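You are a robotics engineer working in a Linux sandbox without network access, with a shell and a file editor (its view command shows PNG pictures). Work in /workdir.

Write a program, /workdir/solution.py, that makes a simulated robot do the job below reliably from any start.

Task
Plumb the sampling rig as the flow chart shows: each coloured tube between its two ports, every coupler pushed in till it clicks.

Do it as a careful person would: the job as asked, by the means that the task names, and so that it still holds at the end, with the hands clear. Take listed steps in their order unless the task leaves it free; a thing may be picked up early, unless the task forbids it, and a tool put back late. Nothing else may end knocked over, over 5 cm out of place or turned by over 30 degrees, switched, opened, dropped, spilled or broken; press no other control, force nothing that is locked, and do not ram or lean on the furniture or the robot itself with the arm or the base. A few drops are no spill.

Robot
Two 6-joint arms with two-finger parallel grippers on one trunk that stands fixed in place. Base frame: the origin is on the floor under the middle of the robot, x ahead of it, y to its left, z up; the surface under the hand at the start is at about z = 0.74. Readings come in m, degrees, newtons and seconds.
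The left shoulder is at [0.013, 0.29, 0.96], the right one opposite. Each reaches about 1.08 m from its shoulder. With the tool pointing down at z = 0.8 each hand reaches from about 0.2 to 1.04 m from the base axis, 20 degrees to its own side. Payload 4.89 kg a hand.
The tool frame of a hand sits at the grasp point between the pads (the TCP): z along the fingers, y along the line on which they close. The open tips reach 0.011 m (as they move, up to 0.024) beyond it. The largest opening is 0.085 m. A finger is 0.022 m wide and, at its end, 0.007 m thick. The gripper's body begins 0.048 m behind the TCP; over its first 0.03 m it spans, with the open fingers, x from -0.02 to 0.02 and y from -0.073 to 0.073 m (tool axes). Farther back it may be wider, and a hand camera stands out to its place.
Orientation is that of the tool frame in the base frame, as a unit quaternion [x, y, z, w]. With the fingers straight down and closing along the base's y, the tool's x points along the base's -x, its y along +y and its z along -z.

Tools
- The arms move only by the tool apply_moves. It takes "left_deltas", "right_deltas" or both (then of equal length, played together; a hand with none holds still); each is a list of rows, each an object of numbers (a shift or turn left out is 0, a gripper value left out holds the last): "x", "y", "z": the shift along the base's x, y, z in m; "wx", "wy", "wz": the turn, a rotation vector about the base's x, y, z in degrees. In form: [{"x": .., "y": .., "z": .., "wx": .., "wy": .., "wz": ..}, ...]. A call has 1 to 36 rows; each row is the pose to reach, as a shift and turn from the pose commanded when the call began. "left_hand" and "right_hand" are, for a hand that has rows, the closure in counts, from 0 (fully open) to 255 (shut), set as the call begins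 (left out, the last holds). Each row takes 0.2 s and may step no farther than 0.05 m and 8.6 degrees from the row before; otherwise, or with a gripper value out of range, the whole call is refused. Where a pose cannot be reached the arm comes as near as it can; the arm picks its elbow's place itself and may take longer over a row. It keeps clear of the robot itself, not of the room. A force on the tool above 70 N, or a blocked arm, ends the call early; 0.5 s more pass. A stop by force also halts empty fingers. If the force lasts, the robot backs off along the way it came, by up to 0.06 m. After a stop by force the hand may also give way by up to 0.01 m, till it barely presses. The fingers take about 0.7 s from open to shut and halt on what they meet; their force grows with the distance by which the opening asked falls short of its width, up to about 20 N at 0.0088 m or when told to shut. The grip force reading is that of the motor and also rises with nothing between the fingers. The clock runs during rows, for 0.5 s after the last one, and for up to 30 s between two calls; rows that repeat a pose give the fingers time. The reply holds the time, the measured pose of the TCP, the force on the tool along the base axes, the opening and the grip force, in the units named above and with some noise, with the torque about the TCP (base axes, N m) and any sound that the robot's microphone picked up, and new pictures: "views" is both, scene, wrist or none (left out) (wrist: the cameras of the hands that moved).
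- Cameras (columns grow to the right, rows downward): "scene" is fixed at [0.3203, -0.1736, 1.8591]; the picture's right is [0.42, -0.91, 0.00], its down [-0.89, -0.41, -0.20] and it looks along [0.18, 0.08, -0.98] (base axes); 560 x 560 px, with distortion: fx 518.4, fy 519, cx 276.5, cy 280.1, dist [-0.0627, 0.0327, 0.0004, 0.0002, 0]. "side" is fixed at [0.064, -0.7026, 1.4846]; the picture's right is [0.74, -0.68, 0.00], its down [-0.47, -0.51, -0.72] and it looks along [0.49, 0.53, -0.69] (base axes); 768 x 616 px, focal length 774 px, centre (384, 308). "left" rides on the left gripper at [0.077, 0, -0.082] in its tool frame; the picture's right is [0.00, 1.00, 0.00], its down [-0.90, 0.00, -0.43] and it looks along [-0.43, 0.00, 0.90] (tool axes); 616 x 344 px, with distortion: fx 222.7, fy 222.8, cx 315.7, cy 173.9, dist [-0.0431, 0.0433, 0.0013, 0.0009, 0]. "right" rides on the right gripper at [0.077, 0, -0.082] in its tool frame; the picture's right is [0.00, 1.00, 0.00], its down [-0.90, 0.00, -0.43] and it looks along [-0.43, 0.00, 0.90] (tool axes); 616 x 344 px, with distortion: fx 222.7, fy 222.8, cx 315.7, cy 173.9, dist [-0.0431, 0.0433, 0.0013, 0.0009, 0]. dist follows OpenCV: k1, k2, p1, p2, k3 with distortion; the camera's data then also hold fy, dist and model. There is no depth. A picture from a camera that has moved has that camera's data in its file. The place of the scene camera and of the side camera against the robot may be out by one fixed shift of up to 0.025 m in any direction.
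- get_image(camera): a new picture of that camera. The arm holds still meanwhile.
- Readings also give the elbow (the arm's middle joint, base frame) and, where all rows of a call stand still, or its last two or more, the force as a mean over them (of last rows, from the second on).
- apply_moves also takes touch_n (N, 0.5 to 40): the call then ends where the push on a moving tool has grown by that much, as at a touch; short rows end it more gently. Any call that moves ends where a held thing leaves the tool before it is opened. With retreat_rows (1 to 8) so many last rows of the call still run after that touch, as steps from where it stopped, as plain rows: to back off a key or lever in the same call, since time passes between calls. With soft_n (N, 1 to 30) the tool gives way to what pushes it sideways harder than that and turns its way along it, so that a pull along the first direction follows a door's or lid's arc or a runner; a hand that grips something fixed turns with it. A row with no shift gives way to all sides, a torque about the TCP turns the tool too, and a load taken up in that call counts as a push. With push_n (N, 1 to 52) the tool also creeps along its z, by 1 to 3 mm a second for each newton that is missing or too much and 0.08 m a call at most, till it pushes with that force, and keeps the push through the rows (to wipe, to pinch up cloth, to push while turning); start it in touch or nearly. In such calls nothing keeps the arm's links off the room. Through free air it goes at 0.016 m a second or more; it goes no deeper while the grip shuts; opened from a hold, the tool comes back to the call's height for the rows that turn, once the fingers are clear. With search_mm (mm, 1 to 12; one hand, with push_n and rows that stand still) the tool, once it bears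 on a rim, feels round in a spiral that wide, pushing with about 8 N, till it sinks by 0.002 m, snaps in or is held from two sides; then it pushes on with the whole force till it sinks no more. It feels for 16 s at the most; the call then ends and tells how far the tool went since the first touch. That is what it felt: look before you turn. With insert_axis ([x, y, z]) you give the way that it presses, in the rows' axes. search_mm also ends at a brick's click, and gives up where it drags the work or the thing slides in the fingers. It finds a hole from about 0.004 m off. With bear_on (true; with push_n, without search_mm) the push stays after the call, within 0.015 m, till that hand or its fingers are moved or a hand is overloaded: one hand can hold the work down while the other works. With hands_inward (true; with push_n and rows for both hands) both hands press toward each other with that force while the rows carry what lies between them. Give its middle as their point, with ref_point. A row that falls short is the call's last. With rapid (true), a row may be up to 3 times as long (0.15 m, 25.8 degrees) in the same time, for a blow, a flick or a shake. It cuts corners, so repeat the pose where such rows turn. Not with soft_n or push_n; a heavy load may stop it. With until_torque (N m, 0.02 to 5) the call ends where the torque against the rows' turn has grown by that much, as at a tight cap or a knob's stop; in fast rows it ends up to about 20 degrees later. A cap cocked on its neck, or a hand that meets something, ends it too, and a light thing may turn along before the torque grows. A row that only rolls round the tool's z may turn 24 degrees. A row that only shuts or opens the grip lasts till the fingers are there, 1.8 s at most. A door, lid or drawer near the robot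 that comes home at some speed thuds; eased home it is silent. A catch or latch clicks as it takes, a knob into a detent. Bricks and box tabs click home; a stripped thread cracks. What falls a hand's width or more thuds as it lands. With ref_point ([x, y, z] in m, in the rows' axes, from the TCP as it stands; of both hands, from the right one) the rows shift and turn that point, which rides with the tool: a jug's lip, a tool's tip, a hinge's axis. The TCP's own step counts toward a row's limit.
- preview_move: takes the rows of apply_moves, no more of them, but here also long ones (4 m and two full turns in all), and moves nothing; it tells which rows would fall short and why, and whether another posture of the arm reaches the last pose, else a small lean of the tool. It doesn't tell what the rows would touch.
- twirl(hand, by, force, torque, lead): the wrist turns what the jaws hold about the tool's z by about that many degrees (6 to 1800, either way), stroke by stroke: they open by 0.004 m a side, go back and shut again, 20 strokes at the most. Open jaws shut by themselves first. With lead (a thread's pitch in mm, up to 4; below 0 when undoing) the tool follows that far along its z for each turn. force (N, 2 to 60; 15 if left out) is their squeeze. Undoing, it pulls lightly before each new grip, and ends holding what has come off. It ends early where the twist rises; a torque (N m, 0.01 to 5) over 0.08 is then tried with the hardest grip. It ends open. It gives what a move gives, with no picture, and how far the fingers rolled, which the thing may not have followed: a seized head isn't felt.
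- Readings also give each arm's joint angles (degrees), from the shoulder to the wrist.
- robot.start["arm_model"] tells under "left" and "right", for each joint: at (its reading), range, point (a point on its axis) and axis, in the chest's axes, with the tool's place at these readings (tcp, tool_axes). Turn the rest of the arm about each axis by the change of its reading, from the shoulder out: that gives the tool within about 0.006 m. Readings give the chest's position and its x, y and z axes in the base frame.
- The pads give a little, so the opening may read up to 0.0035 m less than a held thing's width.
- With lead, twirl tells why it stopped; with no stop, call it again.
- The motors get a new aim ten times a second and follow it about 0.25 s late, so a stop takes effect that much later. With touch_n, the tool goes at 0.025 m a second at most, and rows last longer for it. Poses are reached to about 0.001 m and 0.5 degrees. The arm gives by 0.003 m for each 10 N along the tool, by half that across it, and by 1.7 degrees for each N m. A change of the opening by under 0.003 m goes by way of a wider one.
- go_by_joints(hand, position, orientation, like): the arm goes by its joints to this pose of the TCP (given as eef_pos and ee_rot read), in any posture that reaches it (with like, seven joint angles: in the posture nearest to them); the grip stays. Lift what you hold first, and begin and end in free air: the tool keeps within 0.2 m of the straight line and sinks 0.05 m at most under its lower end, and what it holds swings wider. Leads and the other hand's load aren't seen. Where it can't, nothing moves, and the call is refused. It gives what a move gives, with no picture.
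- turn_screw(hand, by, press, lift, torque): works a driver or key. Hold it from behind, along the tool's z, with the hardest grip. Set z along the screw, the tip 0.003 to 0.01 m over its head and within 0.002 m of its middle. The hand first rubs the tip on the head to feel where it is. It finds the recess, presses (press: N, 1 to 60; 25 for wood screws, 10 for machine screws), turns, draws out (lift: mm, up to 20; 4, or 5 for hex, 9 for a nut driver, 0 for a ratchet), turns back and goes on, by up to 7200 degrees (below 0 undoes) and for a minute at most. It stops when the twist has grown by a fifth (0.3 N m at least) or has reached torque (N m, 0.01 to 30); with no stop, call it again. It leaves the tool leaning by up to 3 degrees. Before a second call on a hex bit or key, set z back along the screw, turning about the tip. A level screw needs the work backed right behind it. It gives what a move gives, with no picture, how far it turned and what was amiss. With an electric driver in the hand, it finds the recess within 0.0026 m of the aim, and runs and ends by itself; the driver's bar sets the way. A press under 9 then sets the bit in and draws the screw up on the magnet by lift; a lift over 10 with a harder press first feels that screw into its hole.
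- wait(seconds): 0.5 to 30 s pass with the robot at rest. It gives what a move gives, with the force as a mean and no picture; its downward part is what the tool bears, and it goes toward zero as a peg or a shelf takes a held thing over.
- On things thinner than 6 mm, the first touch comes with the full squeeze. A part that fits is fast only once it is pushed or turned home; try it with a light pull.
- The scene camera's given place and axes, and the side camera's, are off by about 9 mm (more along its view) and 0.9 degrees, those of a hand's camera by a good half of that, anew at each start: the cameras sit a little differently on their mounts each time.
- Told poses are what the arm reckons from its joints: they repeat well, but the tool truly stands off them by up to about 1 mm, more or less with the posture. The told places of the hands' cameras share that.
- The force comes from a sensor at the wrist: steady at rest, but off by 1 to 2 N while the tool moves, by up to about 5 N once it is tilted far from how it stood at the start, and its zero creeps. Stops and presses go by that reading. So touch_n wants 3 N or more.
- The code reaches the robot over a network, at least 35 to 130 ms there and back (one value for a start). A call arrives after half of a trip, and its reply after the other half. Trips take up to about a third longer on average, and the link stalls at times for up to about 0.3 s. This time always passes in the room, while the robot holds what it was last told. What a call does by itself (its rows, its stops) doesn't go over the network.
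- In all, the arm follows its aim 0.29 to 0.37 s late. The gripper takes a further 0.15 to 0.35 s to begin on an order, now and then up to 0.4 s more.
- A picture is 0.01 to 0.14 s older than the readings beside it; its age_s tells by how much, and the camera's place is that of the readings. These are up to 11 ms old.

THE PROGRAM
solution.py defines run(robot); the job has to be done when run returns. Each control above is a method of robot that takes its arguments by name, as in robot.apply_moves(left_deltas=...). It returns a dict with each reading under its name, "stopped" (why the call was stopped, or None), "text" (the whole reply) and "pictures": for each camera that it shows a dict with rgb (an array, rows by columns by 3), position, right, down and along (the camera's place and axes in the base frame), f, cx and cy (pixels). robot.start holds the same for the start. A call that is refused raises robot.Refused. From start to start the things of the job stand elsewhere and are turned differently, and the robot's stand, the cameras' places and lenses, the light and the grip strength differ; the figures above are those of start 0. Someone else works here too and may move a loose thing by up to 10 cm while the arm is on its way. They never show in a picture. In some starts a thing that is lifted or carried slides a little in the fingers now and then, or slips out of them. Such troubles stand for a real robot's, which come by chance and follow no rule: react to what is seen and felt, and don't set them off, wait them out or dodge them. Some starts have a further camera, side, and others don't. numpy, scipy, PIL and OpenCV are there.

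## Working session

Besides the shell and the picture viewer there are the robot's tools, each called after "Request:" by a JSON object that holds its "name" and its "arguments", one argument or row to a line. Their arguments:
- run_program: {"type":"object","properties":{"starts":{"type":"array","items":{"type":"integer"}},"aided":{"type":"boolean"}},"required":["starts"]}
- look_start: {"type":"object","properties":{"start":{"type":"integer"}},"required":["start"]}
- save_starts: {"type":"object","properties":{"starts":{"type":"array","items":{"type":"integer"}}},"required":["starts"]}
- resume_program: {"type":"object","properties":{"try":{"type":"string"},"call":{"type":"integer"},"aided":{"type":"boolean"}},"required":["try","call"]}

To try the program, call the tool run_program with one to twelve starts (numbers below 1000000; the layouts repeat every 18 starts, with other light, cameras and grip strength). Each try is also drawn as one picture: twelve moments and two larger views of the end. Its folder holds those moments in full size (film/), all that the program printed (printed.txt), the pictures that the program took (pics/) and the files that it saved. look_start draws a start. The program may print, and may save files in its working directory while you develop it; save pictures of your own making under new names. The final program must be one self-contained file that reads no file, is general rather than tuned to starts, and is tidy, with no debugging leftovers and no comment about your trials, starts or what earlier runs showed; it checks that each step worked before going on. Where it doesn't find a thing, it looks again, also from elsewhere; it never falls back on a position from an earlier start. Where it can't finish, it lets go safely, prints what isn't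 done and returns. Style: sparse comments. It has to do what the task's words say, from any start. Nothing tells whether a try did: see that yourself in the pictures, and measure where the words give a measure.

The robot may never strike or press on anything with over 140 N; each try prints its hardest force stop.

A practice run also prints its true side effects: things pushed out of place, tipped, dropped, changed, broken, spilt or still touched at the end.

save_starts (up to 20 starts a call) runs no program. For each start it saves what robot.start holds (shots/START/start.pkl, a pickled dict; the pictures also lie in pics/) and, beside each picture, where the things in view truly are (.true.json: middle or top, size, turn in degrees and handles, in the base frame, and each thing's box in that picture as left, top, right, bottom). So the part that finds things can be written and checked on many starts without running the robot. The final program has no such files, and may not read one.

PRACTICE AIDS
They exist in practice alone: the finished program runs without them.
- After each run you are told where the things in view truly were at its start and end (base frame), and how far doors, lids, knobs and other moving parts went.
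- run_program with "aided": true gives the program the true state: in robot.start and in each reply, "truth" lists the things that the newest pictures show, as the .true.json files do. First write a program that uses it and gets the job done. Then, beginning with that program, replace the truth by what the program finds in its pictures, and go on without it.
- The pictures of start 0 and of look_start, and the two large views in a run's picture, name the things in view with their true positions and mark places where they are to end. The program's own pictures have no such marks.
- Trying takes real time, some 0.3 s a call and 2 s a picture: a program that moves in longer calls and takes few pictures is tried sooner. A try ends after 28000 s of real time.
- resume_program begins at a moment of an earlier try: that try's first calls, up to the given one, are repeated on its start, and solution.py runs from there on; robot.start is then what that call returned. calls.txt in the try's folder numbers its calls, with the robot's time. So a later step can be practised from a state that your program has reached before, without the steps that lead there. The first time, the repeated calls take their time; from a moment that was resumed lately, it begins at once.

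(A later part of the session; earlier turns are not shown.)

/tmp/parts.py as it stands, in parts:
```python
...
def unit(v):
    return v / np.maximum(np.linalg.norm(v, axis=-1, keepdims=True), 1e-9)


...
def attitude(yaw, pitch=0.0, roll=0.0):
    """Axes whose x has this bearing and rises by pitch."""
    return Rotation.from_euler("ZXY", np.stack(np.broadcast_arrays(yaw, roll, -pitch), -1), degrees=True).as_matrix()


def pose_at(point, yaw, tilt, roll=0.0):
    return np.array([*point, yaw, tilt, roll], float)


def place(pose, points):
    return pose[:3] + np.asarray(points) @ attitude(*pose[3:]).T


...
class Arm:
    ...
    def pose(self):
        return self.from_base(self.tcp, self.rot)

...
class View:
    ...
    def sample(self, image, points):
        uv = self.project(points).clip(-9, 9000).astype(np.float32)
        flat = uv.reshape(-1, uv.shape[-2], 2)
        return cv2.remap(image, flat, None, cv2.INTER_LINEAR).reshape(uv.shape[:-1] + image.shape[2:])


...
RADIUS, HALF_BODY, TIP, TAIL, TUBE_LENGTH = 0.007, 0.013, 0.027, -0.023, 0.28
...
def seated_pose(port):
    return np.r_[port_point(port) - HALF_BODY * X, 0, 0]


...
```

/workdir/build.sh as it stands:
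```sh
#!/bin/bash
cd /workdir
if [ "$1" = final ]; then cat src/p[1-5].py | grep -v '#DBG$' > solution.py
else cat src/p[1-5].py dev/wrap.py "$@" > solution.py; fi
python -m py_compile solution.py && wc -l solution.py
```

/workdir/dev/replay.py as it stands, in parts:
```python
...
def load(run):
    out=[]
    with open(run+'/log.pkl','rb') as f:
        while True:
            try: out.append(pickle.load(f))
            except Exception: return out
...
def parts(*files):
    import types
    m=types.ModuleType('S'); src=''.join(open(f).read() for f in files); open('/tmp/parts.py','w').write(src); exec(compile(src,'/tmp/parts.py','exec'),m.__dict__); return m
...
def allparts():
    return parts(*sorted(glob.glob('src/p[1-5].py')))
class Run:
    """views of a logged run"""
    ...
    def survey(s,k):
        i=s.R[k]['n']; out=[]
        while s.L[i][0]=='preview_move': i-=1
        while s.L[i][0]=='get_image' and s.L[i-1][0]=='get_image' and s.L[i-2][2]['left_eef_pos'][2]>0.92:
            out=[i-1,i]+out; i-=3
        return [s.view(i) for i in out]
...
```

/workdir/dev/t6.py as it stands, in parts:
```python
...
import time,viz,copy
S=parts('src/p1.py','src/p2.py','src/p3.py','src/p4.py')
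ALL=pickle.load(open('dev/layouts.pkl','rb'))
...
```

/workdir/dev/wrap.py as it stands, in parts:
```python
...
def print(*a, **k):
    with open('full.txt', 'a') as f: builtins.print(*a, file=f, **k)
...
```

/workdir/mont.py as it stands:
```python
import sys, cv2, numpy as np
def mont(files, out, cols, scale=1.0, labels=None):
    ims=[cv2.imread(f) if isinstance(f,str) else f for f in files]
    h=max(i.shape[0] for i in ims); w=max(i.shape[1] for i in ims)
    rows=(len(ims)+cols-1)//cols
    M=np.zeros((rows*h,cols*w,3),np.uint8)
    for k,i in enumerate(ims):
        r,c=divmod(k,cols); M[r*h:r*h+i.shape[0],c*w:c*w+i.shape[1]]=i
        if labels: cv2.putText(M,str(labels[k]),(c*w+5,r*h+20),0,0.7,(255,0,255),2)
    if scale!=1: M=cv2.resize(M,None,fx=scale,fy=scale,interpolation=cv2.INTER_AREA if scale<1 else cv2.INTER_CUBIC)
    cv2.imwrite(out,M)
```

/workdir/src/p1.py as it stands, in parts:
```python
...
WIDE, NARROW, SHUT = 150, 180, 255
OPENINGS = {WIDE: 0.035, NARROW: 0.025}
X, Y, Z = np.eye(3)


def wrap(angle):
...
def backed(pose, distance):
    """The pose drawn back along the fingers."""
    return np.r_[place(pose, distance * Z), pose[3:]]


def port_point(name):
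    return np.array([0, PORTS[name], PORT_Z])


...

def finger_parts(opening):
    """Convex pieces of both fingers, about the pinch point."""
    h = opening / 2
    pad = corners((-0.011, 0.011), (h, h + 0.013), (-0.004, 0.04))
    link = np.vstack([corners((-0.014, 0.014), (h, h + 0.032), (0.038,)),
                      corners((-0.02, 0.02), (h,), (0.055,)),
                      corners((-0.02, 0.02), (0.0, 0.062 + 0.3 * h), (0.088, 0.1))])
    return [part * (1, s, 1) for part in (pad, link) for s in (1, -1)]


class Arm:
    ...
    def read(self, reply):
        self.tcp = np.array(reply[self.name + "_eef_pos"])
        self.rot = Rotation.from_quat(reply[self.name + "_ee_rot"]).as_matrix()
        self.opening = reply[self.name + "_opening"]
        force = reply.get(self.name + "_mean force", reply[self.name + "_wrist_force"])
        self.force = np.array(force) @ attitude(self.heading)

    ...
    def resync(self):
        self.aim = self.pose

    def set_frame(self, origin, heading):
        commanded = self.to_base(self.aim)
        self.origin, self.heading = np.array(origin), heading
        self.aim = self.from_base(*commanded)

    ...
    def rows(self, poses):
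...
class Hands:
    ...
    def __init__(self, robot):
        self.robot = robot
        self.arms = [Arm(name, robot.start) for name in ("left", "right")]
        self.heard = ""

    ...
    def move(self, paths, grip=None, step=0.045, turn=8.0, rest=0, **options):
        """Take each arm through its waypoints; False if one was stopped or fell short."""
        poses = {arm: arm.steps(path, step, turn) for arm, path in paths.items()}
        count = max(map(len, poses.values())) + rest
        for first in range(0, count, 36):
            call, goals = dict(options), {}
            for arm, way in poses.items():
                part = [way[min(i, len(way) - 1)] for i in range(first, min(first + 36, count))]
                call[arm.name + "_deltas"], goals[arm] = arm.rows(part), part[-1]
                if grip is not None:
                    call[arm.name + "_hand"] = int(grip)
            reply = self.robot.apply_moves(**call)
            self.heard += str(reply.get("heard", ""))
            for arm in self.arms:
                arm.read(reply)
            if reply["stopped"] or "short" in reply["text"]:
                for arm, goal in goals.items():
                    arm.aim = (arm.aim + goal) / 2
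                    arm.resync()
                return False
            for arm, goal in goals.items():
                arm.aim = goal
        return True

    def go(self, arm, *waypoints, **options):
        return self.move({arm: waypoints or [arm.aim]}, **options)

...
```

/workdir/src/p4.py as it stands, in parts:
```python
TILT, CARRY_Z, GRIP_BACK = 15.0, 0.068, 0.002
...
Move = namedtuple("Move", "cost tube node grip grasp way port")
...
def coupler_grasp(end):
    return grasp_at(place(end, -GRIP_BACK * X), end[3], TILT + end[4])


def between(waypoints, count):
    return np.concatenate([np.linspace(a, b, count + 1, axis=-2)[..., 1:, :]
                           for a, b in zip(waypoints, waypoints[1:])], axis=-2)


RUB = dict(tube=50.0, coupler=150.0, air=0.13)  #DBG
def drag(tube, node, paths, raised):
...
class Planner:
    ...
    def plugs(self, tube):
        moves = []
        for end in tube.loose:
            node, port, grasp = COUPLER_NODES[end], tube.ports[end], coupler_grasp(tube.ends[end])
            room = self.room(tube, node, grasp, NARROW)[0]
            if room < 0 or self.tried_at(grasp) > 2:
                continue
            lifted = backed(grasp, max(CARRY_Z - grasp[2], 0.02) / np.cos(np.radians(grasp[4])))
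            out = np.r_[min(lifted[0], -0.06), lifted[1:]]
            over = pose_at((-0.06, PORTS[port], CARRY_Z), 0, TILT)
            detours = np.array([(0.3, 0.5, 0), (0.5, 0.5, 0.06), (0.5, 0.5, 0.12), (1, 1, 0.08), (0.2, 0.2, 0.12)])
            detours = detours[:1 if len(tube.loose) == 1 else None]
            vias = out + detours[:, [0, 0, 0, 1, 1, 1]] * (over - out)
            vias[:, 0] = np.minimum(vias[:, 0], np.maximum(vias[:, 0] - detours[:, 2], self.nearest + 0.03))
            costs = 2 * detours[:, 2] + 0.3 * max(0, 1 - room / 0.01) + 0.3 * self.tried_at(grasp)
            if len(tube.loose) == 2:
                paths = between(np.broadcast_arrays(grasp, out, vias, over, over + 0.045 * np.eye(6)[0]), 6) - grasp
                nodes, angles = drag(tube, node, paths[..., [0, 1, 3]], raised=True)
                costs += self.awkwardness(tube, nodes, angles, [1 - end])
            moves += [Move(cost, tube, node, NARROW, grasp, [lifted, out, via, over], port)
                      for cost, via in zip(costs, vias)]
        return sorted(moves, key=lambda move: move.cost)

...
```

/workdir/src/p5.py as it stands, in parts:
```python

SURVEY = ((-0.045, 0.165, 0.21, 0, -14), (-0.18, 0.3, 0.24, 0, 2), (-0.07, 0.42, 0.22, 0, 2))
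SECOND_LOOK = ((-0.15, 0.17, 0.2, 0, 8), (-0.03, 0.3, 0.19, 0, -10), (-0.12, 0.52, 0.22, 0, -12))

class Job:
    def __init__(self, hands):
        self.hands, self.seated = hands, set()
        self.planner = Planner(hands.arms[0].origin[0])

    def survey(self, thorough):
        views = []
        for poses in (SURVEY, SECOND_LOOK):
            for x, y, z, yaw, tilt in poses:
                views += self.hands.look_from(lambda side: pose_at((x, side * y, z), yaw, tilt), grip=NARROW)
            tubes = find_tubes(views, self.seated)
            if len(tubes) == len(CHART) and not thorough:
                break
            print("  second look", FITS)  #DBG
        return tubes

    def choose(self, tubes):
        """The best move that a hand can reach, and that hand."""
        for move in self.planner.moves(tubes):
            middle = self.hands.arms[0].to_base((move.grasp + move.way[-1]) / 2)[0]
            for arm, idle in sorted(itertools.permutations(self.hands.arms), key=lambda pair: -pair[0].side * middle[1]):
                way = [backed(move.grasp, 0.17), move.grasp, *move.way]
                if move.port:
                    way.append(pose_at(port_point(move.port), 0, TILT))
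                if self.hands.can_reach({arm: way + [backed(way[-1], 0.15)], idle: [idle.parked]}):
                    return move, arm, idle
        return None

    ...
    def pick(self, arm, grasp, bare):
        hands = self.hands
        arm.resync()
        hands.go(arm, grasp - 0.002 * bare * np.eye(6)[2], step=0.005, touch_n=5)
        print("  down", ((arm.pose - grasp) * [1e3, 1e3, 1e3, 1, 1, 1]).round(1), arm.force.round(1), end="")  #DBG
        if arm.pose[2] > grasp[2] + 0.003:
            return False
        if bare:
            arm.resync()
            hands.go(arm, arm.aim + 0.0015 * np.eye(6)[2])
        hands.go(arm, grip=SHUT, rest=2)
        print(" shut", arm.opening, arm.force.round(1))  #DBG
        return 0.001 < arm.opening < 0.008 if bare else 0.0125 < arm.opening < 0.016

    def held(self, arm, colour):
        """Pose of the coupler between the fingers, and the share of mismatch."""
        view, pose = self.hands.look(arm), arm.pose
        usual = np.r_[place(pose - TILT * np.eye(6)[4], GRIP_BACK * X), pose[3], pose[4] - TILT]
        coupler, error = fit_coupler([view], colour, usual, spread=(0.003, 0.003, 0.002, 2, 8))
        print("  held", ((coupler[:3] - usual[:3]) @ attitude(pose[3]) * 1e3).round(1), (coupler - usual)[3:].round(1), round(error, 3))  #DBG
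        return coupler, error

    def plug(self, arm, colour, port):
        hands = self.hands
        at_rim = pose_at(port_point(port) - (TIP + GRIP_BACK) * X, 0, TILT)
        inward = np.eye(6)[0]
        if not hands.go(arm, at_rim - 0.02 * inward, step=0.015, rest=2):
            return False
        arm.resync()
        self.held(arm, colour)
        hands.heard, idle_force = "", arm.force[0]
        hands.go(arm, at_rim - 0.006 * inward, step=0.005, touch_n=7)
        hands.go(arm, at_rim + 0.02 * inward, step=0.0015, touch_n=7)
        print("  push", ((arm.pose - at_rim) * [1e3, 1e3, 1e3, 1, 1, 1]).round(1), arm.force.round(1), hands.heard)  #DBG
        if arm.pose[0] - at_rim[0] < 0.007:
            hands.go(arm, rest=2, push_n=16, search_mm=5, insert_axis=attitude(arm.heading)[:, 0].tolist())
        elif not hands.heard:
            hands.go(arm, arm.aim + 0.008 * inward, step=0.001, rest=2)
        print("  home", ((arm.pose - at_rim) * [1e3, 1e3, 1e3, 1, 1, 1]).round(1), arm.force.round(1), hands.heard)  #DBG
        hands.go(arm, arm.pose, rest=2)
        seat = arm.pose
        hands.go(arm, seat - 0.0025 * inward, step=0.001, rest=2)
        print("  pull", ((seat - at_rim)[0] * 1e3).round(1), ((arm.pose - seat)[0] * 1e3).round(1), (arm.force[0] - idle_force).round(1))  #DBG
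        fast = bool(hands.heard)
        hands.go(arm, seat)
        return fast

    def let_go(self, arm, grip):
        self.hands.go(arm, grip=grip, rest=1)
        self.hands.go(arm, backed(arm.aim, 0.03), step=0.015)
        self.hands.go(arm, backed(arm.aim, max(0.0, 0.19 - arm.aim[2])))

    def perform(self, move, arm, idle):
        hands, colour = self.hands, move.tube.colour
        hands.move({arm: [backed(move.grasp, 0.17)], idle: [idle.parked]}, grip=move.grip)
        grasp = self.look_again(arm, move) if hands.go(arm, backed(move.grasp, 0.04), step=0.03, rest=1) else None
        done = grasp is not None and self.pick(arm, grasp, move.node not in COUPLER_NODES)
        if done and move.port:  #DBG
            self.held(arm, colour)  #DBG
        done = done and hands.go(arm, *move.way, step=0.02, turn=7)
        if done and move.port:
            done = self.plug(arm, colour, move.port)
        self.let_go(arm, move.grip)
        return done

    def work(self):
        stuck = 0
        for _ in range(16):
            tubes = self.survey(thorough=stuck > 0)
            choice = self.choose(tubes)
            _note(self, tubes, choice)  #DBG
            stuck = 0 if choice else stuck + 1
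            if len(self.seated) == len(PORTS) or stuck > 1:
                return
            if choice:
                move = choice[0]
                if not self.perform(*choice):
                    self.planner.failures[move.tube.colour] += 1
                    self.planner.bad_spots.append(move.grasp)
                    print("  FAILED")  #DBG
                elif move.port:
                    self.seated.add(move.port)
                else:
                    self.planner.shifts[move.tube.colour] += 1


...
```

View /workdir/v/a.png

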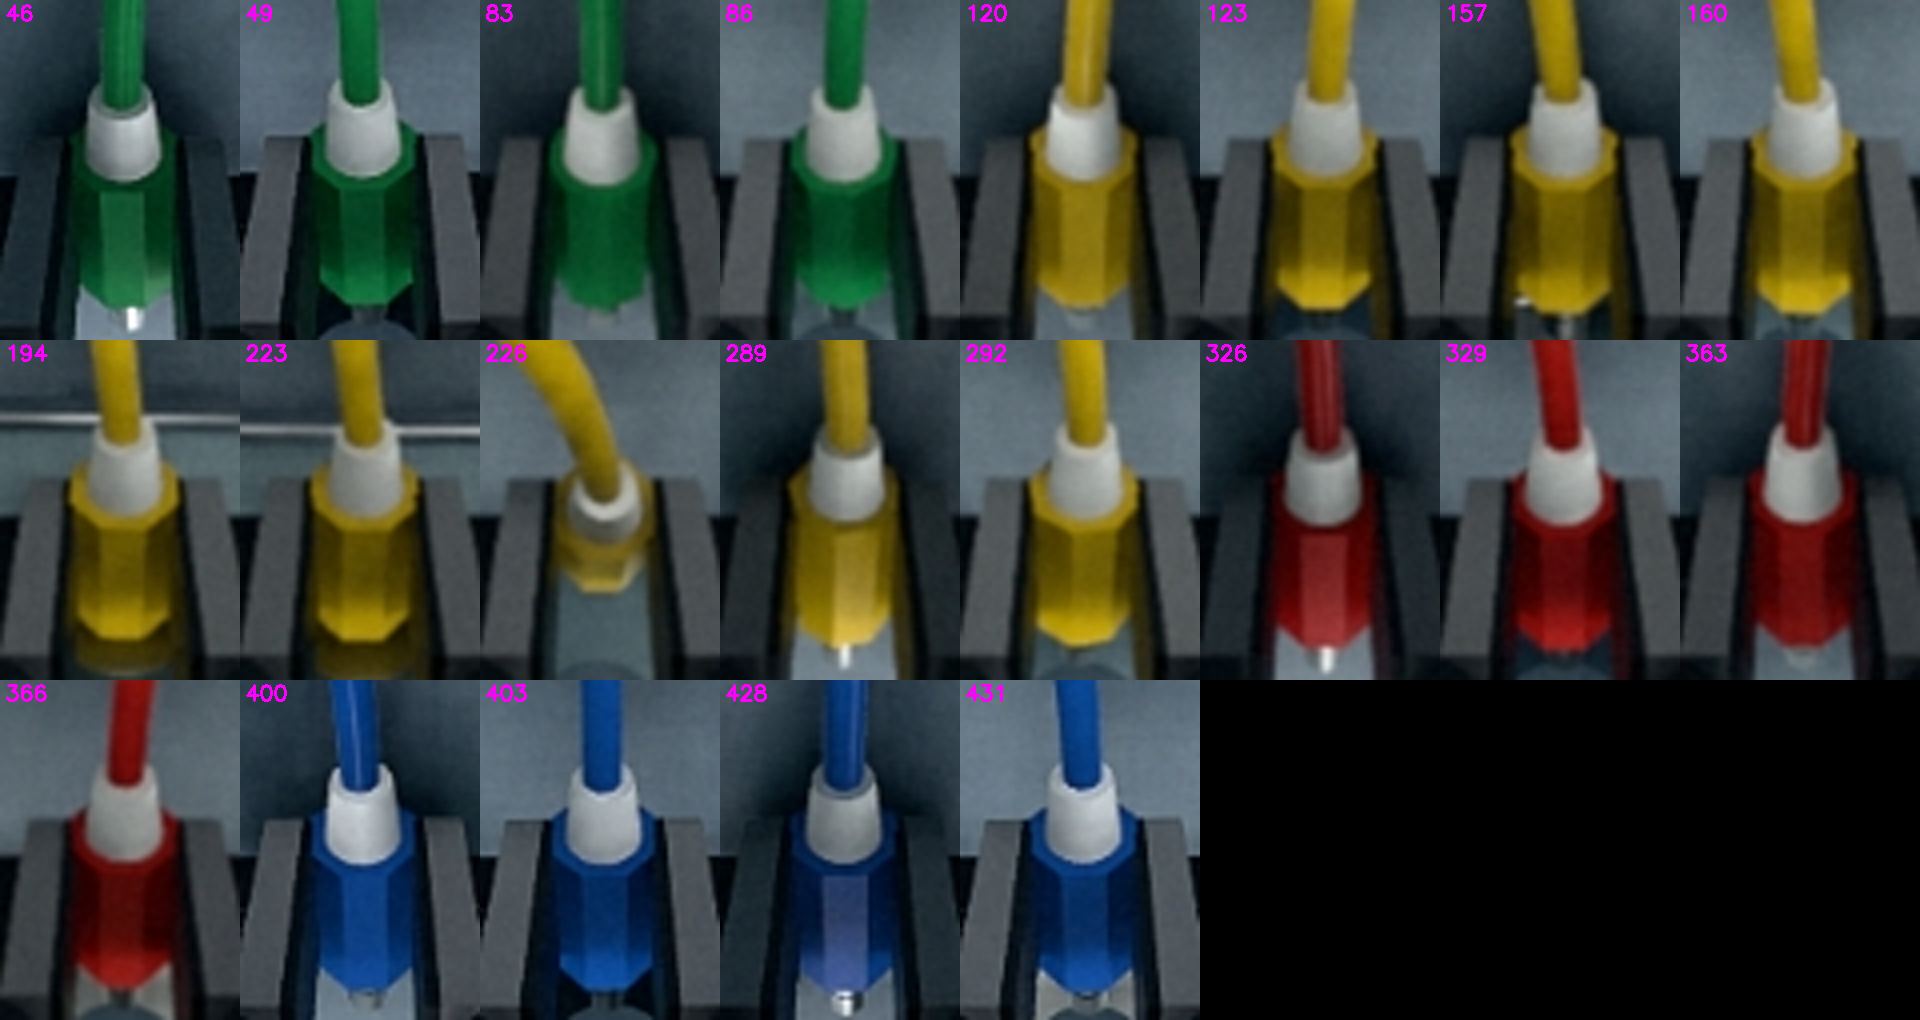

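View /workdir/v/b.png

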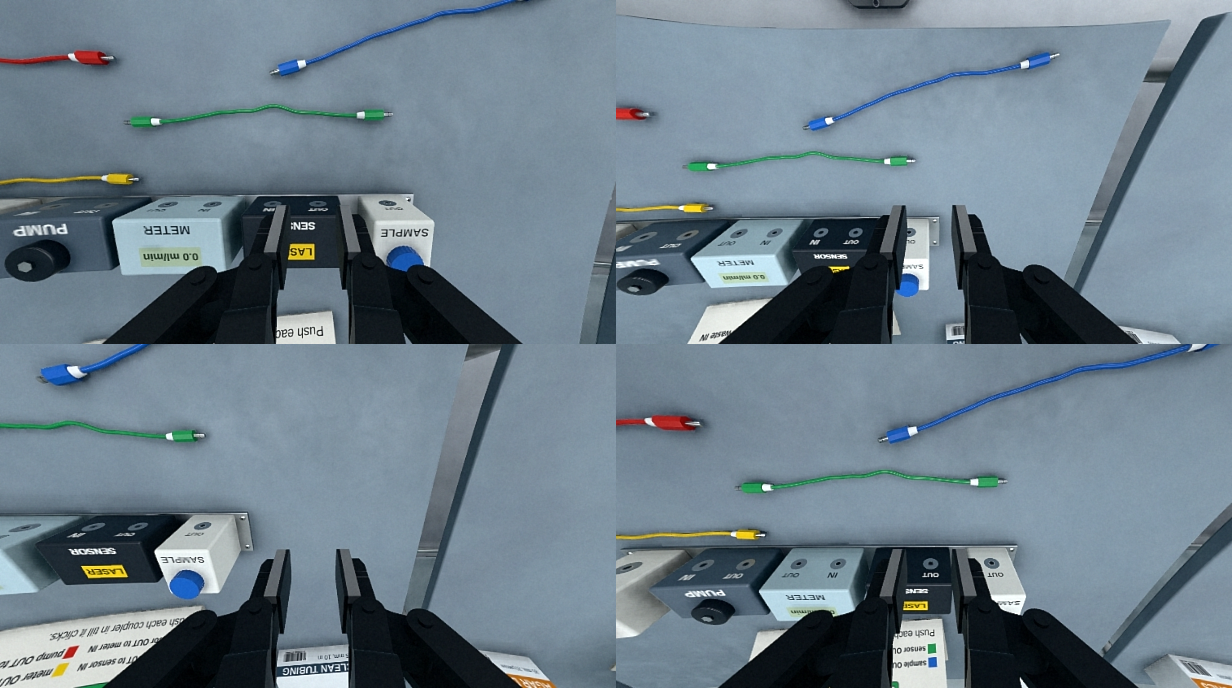

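```bash
cd /workdir && cat > dev/t8.py <<'E'
from replay import *
L=load('runs/006_start0')
n='right'; c=np.array(L[0][2][n+'_eef_pos'])
for i,(name,kw,r) in enumerate(L[:170]):
    if name=='apply_moves' and n+'_deltas' in kw:
        d=kw[n+'_deltas'][-1]; d=np.array([d['x'],d['y'],d['z']]); p=np.array(r[n+'_eef_pos'])
        if r['stopped']: u=d/np.linalg.norm(d); d=u*((p-c)@u)
        c=c+d
        if p[2]<0.9 and i>70: print(i,(d*1e3).round(1),((p-c)*1e3).round(1),r.get(n+'_mean force',r[n+'_wrist_force']),r[n+'_opening'],bool(r['stopped']))
E
python dev/t8.py
cat > dev/cov.py <<'E'
from replay import *
S=allparts(); R=Run(S,'runs/006_start0'); v=R.survey(0)[0]
A=S.attitude(*v.pose[3:]); eye=(v.eye-v.pose[:3])@A; ax=A.T@v.axes
g=np.stack(np.meshgrid(np.arange(0.05,-0.325,-0.015),np.arange(0.57,-0.001,-0.015),[0.007],indexing='ij'),-1)[:,:,0]
ok=~((g[...,0]>-0.005)&(g[...,1]<0.31))
clear=v.clear.copy(); clear[:12]=0; clear[:,:12]=0; clear[:,-12:]=0; clear=cv2.erode(clear,np.ones((9,9)))
def cover(poses):
    seen=[];dirs=[]
    for x,y,z,yaw,t in poses:
        for s in (1,-1):
            p=S.pose_at((x,s*y,z),s*yaw,t); v.eye=S.place(p,eye); v.axes=S.attitude(*p[3:])@ax
            d=g-v.eye; seen.append(v.sample(clear,g)*np.clip((0.62-np.linalg.norm(d,axis=-1))/0.1,0,1)>0.9); dirs.append(S.unit(d))
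    seen=np.array(seen);dirs=np.array(dirs)
    c=np.einsum('aijk,bijk->abij',dirs,dirs); c[~(seen[:,None]&seen[None])]=1
    return seen.sum(0),np.degrees(np.arccos(c.min((0,1)).clip(-1,1)))
def score(P):
    n,a=cover(P); return (np.minimum(n,4)/4*0.5+np.minimum(n,3)/3+np.sqrt(np.minimum(a,35)/35))[ok].mean()
if __name__=='__main__':
  rng=np.random.default_rng(0)
  lo=np.array([-0.18,0.165,0.19,-40,-20]);hi=np.array([0.0,0.48,0.28,40,20])
  for N in (3,4):
    P=np.array([[-0.045,0.165,0.24,0,-14],[-0.18,0.2,0.24,0,2],[-0.07,0.42,0.24,0,2],[-0.18,0.45,0.24,0,2]])[:N]; b=score(P)
    for it in range(3000):
        Q=P.copy(); k=rng.integers(N); Q[k]=np.clip(Q[k]+(hi-lo)*rng.normal(size=5)*rng.choice([0.03,0.2])*(rng.random(5)<0.5)*[1,1,1,0,1],lo,hi); s=score(Q)
        if s>b: P,b=Q,s
    print(P.round(3).tolist(),b); n,a=cover(P)
    for r,q,o in zip(n[::2],a[::2],ok[::2]): print(''.join(str(k) if z else '.' for k,z in zip(r,o)),' ',''.join(str(min(9,int(k/10))) if z else '.' for k,z in zip(q,o)))
E
python dev/cov.py
```

```text
79 [   4.3  -33.5 -125.5] [-0.2 -0.2 -0.5] [-1.9, 0.2, 0.1] 0.0255 False
81 [  1.8 -10.2 -38.1] [-0.3  0.2 -0.2] [-1.6, 0.1, -0.1] 0.0255 False
82 [0. 0. 0.] [-0.3  0.2 -0.3] [-1.53, 0.22, 0.16] 0.0148 False
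84 [70.4 77.7 60.9] [-0.1  0.  -0.5] [-1.4, -0.2, -2.2] 0.0148 False
85 [ 11.   0. -23.] [-0.1  0.2 -0.2] [-1.25, -0.31, -1.27] 0.0148 False
87 [13.9 -0.3 -0.3] [-0.   0.3  0.1] [-0.8, -0.6, -1.4] 0.0148 False
88 [15.4  0.   0. ] [ 0.  -0.2  0.1] [-0.7, -0.6, -1.2] 0.0148 True
89 [8. 0. 0.] [-2.8 -0.1  0.3] [-10.66, -2.84, 0.03] 0.0148 False
90 [-2.8  0.1  0.2] [ 0.  -0.2  0.1] [-2.53, -1.11, -1.32] 0.0148 False
91 [-2.5 -0.   0. ] [ 2.4 -0.2  0. ] [4.72, 0.01, -2.35] 0.0148 False
92 [2.5 0.  0. ] [-0.1 -0.1  0.1] [-0.7, -3.0, -0.9] 0.0148 False
93 [0. 0. 0.] [-0.2  0.   0. ] [-1.06, -0.95, -1.06] 0.0255 False
94 [-7.5 -0.1 29. ] [-0.2 -0.  -0.3] [-1.0, 0.4, -1.7] 0.0255 False
116 [  -2.   -33.7 -125.5] [-0.7  0.4 -0.3] [-1.9, -0.1, 0.7] 0.0255 False
118 [ -0.3 -10.8 -38.2] [-0.4 -0.  -0.2] [-2.0, 0.2, 0.2] 0.0255 False
119 [0. 0. 0.] [-0.5 -0.  -0.2] [-1.86, 0.19, 0.06] 0.0141 False
121 [-19.3 264.3  61. ] [-0.6  0.3 -0.3] [-1.6, -0.8, -1.5] 0.0141 False
122 [ 11.   0. -23.] [-0.4 -0.3 -0.4] [-1.18, -0.11, -1.24] 0.0141 False
124 [13.8  0.8  0.2] [-0.6 -0.1 -0.6] [-1.8, -0.2, -1.2] 0.0141 False
125 [15.3  0.   0. ] [ 0.  -0.2 -0.5] [0.0, -0.6, -2.2] 0.0141 True
126 [8. 0. 0.] [-4.1  0.1 -0.4] [-10.63, -1.96, 0.17] 0.0141 False
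127 [-4.1  0.3  0.1] [-0.1 -0.1 -0.7] [-1.33, -2.13, -4.01] 0.0141 False
128 [-2.6  0.1 -0.2] [ 2.3 -0.1 -0.9] [5.51, -2.64, -5.86] 0.0141 False
129 [2.5 0.  0. ] [-0.2 -0.2 -0.8] [-2.0, -1.5, -3.8] 0.0141 False
130 [0. 0. 0.] [-0.6  0.5  0.4] [-1.37, -0.83, -1.92] 0.0247 False
131 [-7.7  0.1 29. ] [-0.6  0.  -0.8] [-1.5, -0.7, -1.7] 0.0251 False
153 [  33.2   -9.2 -125.3] [-0.4 -0.4 -0. ] [-2.4, -0.2, -1.1] 0.0247 False
155 [ 11.5  -3.1 -39. ] [-1.3  0.1  0.2] [-1.8, -0.5, -0.3] 0.0247 False
156 [0. 0. 0.] [-0.8 -0.2 -0. ] [-1.8, -1.84, -0.69] 0.0141 False
158 [-36.2  25.6  60.8] [-0.4 -0.   0.7] [-1.7, -0.8, -1.7] 0.0141 False
159 [ 11.   0. -23.] [-0.4 -0.1 -0.1] [-1.42, -0.31, -1.42] 0.0141 False
161 [14.  -0.2  0.1] [-1.3  0.2 -0.3] [-1.7, -0.1, -1.3] 0.0141 False
162 [15.  0.  0.] [ 0.  -0.4 -1.5] [-1.4, 0.0, -3.3] 0.0141 True
163 [8. 0. 0.] [-3.8 -0.3 -1.2] [-11.05, -2.22, -4.74] 0.0141 False
164 [-3.8  0.1  0.3] [-0.1 -0.3 -1.6] [-2.03, -2.7, -7.03] 0.0141 False
165 [-2.6  0.1 -0.1] [ 1.4 -0.3 -1.6] [7.27, -1.53, -7.87] 0.0141 False
166 [2.5 0.  0. ] [-1.  -0.3 -1.4] [-2.1, -3.5, -3.8] 0.0141 False
167 [0. 0. 0.] [-1.  -0.3 -1.4] [-2.02, -0.79, -1.16] 0.0251 False
168 [-7.4 -0.1 29.1] [-0.9  0.1  0.4] [-1.1, -0.2, -1.4] 0.0251 False
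[[-0.074, 0.193, 0.239, 0.0, -20.0], [-0.18, 0.255, 0.245, 0.0, -0.447], [-0.051, 0.478, 0.263, 0.0, -20.0]] 2.297264872169996
011223333221100111.....................   000113333110000000.....................
022223333222212222.....................   011113333112204444.....................
222223333222222222212222223222322344444   111113333222224444403333338888866666666
333333333333333222222222233323324444444   333333334444444444443333388888866666666
333333333333333333333333344444444444444   333333334444444444444433388888866666666
333333333333333333333333344444544444444   333333344444444444444433388888966666666
333333333333333333333333344444544444444   333333444444444444444433388888966666777
333333333333333333333333344445544444444   333334444444444444444433388889966777777
333333333333333333333333344445444444444   333334444444444444444333388889667777777
333333333333333333333333334445444444444   333334444444444444433333338889677777777
233333333333333333333333333443444444444   333333444444444443333333333886677777777
223333333333333333333333333433344444444   333333334444433333333333333766677777777
222223333333333333333333332222333344444   333333333333333333333333332222666677777
[[-0.034, 0.209, 0.253, 0.0, -20.0], [-0.141, 0.201, 0.253, 0.0, -8.995], [-0.047, 0.464, 0.27, 0.0, -20.0], [-0.18, 0.372, 0.279, 0.0, 1.067]] 2.4370463709393944
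222222333211222222.....................   222221333300333333.....................
322333333322333432.....................   222223333311333333.....................
323333333322333433222233444445544444444   222233333311333444333333333888877555555
344444444444444444433333444455555544444   233333333334444444433333333888887755555
444444444444444444444444444666665554444   333333333344444444444433333888887776666
444444444444444444444444444666665555444   333333333444444444444443333888887777666
444444444444444444444444445666665555544   333333334444444444444443338888887777766
444444444444444444444444445666655555554   333333334444444444444433338888877777776
444444444444444444444444445566655555555   333333334444444444444333338888877777777
344444444444444444444444445556555555556   333333333444444444443333338888777777778
334444444444444444444444445554555555556   333333333344444444333333338887777777779
333344444444444444444444445544445555556   333333333333333333333333338877777777778
333333333333333333333333333333333333333   333333333333333333333333333777777777777
```

```bash
cd /workdir && python - <<'E'
s=open('src/p1.py').read()
s=s.replace("X, Y, Z = np.eye(3)\n","X, Y, Z = np.eye(3)\nINWARD, _, UP, _, LEAN, _ = np.eye(6)\n")
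s=s.replace('''                for arm, goal in goals.items():
                    arm.aim = (arm.aim + goal) / 2
                    arm.resync()
                return False
            for arm, goal in goals.items():
                arm.aim = goal
''','''                for arm, part in parts.items():
                    arm.halt(part, on_line="row's line" in reply["text"])
                return False
            for arm, part in parts.items():
                arm.aim = part[-1]
''')
s=s.replace('''            call, goals = dict(options), {}
            for arm, way in poses.items():
                part = [way[min(i, len(way) - 1)] for i in range(first, min(first + 36, count))]
                call[arm.name + "_deltas"], goals[arm] = arm.rows(part), part[-1]
''','''            call, parts = dict(options), {}
            for arm, way in poses.items():
                parts[arm] = [way[min(i, len(way) - 1)] for i in range(first, min(first + 36, count))]
                call[arm.name + "_deltas"] = arm.rows(parts[arm])
''')
s=s.replace('''    def set_frame(self''','''    def halt(self, poses, on_line):
        """Work out the commanded pose after a call that ended early."""
        way = between([self.aim, *poses], 30)
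        self.aim = way[len(way) // 2]
        self.resync()
        if on_line:
            self.aim = way[np.linalg.norm(way[:, :3] - self.aim[:3], axis=1).argmin()]

    def set_frame(self''')
s=s.replace('''def finger_parts(''','''def between(waypoints, count):
    return np.concatenate([np.linspace(a, b, count + 1, axis=-2)[..., 1:, :]
                           for a, b in zip(waypoints, waypoints[1:])], axis=-2)


def finger_parts(''')
open('src/p1.py','w').write(s)

s=open('src/p4.py').read()
i=s.index('def between'); j=s.index('RUB = ')
s=s[:i]+s[j:]
s=s.replace("np.eye(6)[0]","INWARD")
s=s.replace('''            room = self.room(tube, node, grasp, NARROW)[0]
''','''            if in_port(tube.ends[end], port):
                return [Move(0, tube, node, NARROW, coupler_grasp(seated_pose(port)) - 0.003 * INWARD, [], port)]
            room = self.room(tube, node, grasp, NARROW)[0]
''')
s=s.replace('''RUB = ''','''def in_port(end, port):
    return (abs(end - seated_pose(port)) < (0.012, 0.005, 0.005, 15, 20)).all()


RUB = ''')
open('src/p4.py','w').write(s)

s=open('src/p5.py').read()
i=s.index('SURVEY ='); j=s.index('class Job')
s=s[:i]+'''SURVEY = ((-0.065, 0.19, 0.23, -19), (-0.18, 0.26, 0.24, 0), (-0.05, 0.46, 0.25, -19))
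SECOND_LOOK = ((-0.17, 0.44, 0.2, 0), (-0.04, 0.33, 0.18, -6), (-0.13, 0.17, 0.18, 4))


'''+s[j:]
s=s.replace("for x, y, z, yaw, tilt in poses","for x, y, z, tilt in poses").replace("pose_at((x, side * y, z), yaw, tilt), grip","pose_at((x, side * y, z), 0, tilt), grip")
s=s.replace("np.eye(6)[2]","UP").replace("np.eye(6)[4]","LEAN")
s=s.replace("(move.grasp + move.way[-1]) / 2","np.mean([move.grasp, *move.way[-1:]], axis=0)")
i=s.index('    def plug('); j=s.index('    def let_go')
s=s[:i]+'''    def holds_against(self, arm, pull):
        """Whether the coupler stays put as the hand is drawn back by this much."""
        self.hands.go(arm, arm.pose, rest=1)
        seat = arm.pose
        kept = self.hands.go(arm, seat - pull * INWARD, step=0.001, rest=2)
        print("  pull", ((arm.pose - seat)[0] * 1e3).round(1), arm.force.round(1))  #DBG
        return kept and seat[0] - arm.pose[0] < 0.001 and self.hands.go(arm, seat)

    def push_home(self, arm):
        hands = self.hands
        for further in (0.008, 0.003, 0.002):
            if hands.clicked or not hands.go(arm, np.r_[arm.aim[0] + further, arm.pose[1:]], step=0.001, rest=2):
                break
            print("  home", (arm.pose[0] * 1e3).round(1), arm.force.round(1), hands.clicked)  #DBG
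        return self.holds_against(arm, 0.002 if hands.clicked else 0.006)

    def plug(self, arm, colour, port):
        hands = self.hands
        at_rim = pose_at(port_point(port) - (TIP + GRIP_BACK) * X, 0, TILT)
        for _ in range(2):
            if not hands.go(arm, at_rim - 0.02 * INWARD, step=0.015, rest=2):
                return False
            arm.resync()
            self.held(arm, colour)
            hands.clicked = False
            if hands.go(arm, at_rim - 0.006 * INWARD, step=0.005, touch_n=7):
                hands.go(arm, at_rim + 0.024 * INWARD, step=0.0015, touch_n=7)
            print("  push", ((arm.pose - at_rim) * [1e3, 1e3, 1e3, 1, 1, 1]).round(1), arm.force.round(1))  #DBG
            if arm.pose[0] - at_rim[0] < 0.006:
                hands.go(arm, rest=2, push_n=16, search_mm=5, insert_axis=attitude(arm.heading)[:, 0].tolist())
                print("  SEARCH", ((arm.pose - at_rim) * [1e3, 1e3, 1e3, 1, 1, 1]).round(1), arm.force.round(1))  #DBG
            if self.push_home(arm):
                return True
            hands.go(arm, arm.pose - 0.025 * INWARD, step=0.003)
        return False

'''+s[j:]
s=s.replace('''        done = done and hands.go(arm, *move.way, step=0.02, turn=7)
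        if done and move.port:
            done = self.plug(arm, colour, move.port)
''','''        done = done and hands.go(arm, *move.way, step=0.02, turn=7)
        hands.clicked = False
        if done and move.port:
            done = (not move.way and self.push_home(arm)) or self.plug(arm, colour, move.port)
            if not done and arm.opening > 0.005:
                self.set_down(arm, move)
''')
s=s.replace('''    def let_go(''','''    def set_down(self, arm, move):
        way = move.way[::-1] or [arm.aim - 0.03 * INWARD]
        if self.hands.go(arm, *way, step=0.02, turn=7):
            self.hands.go(arm, backed(arm.aim, RADIUS - arm.aim[2]), step=0.005, touch_n=4)

    def let_go(''')
s=s.replace("range(16)","range(24)")
open('src/p5.py','w').write(s)
s=open('src/p1.py').read()
s=s.replace('self.heard = ""','self.clicked = False')
s=s.replace('''self.heard += str(reply.get("heard", ""))''','''self.clicked |= any(sound in str(reply.get("heard")) for sound in ("snap", "click"))''')
open('src/p1.py','w').write(s)
E
./build.sh
```

```text
979 solution.py
```

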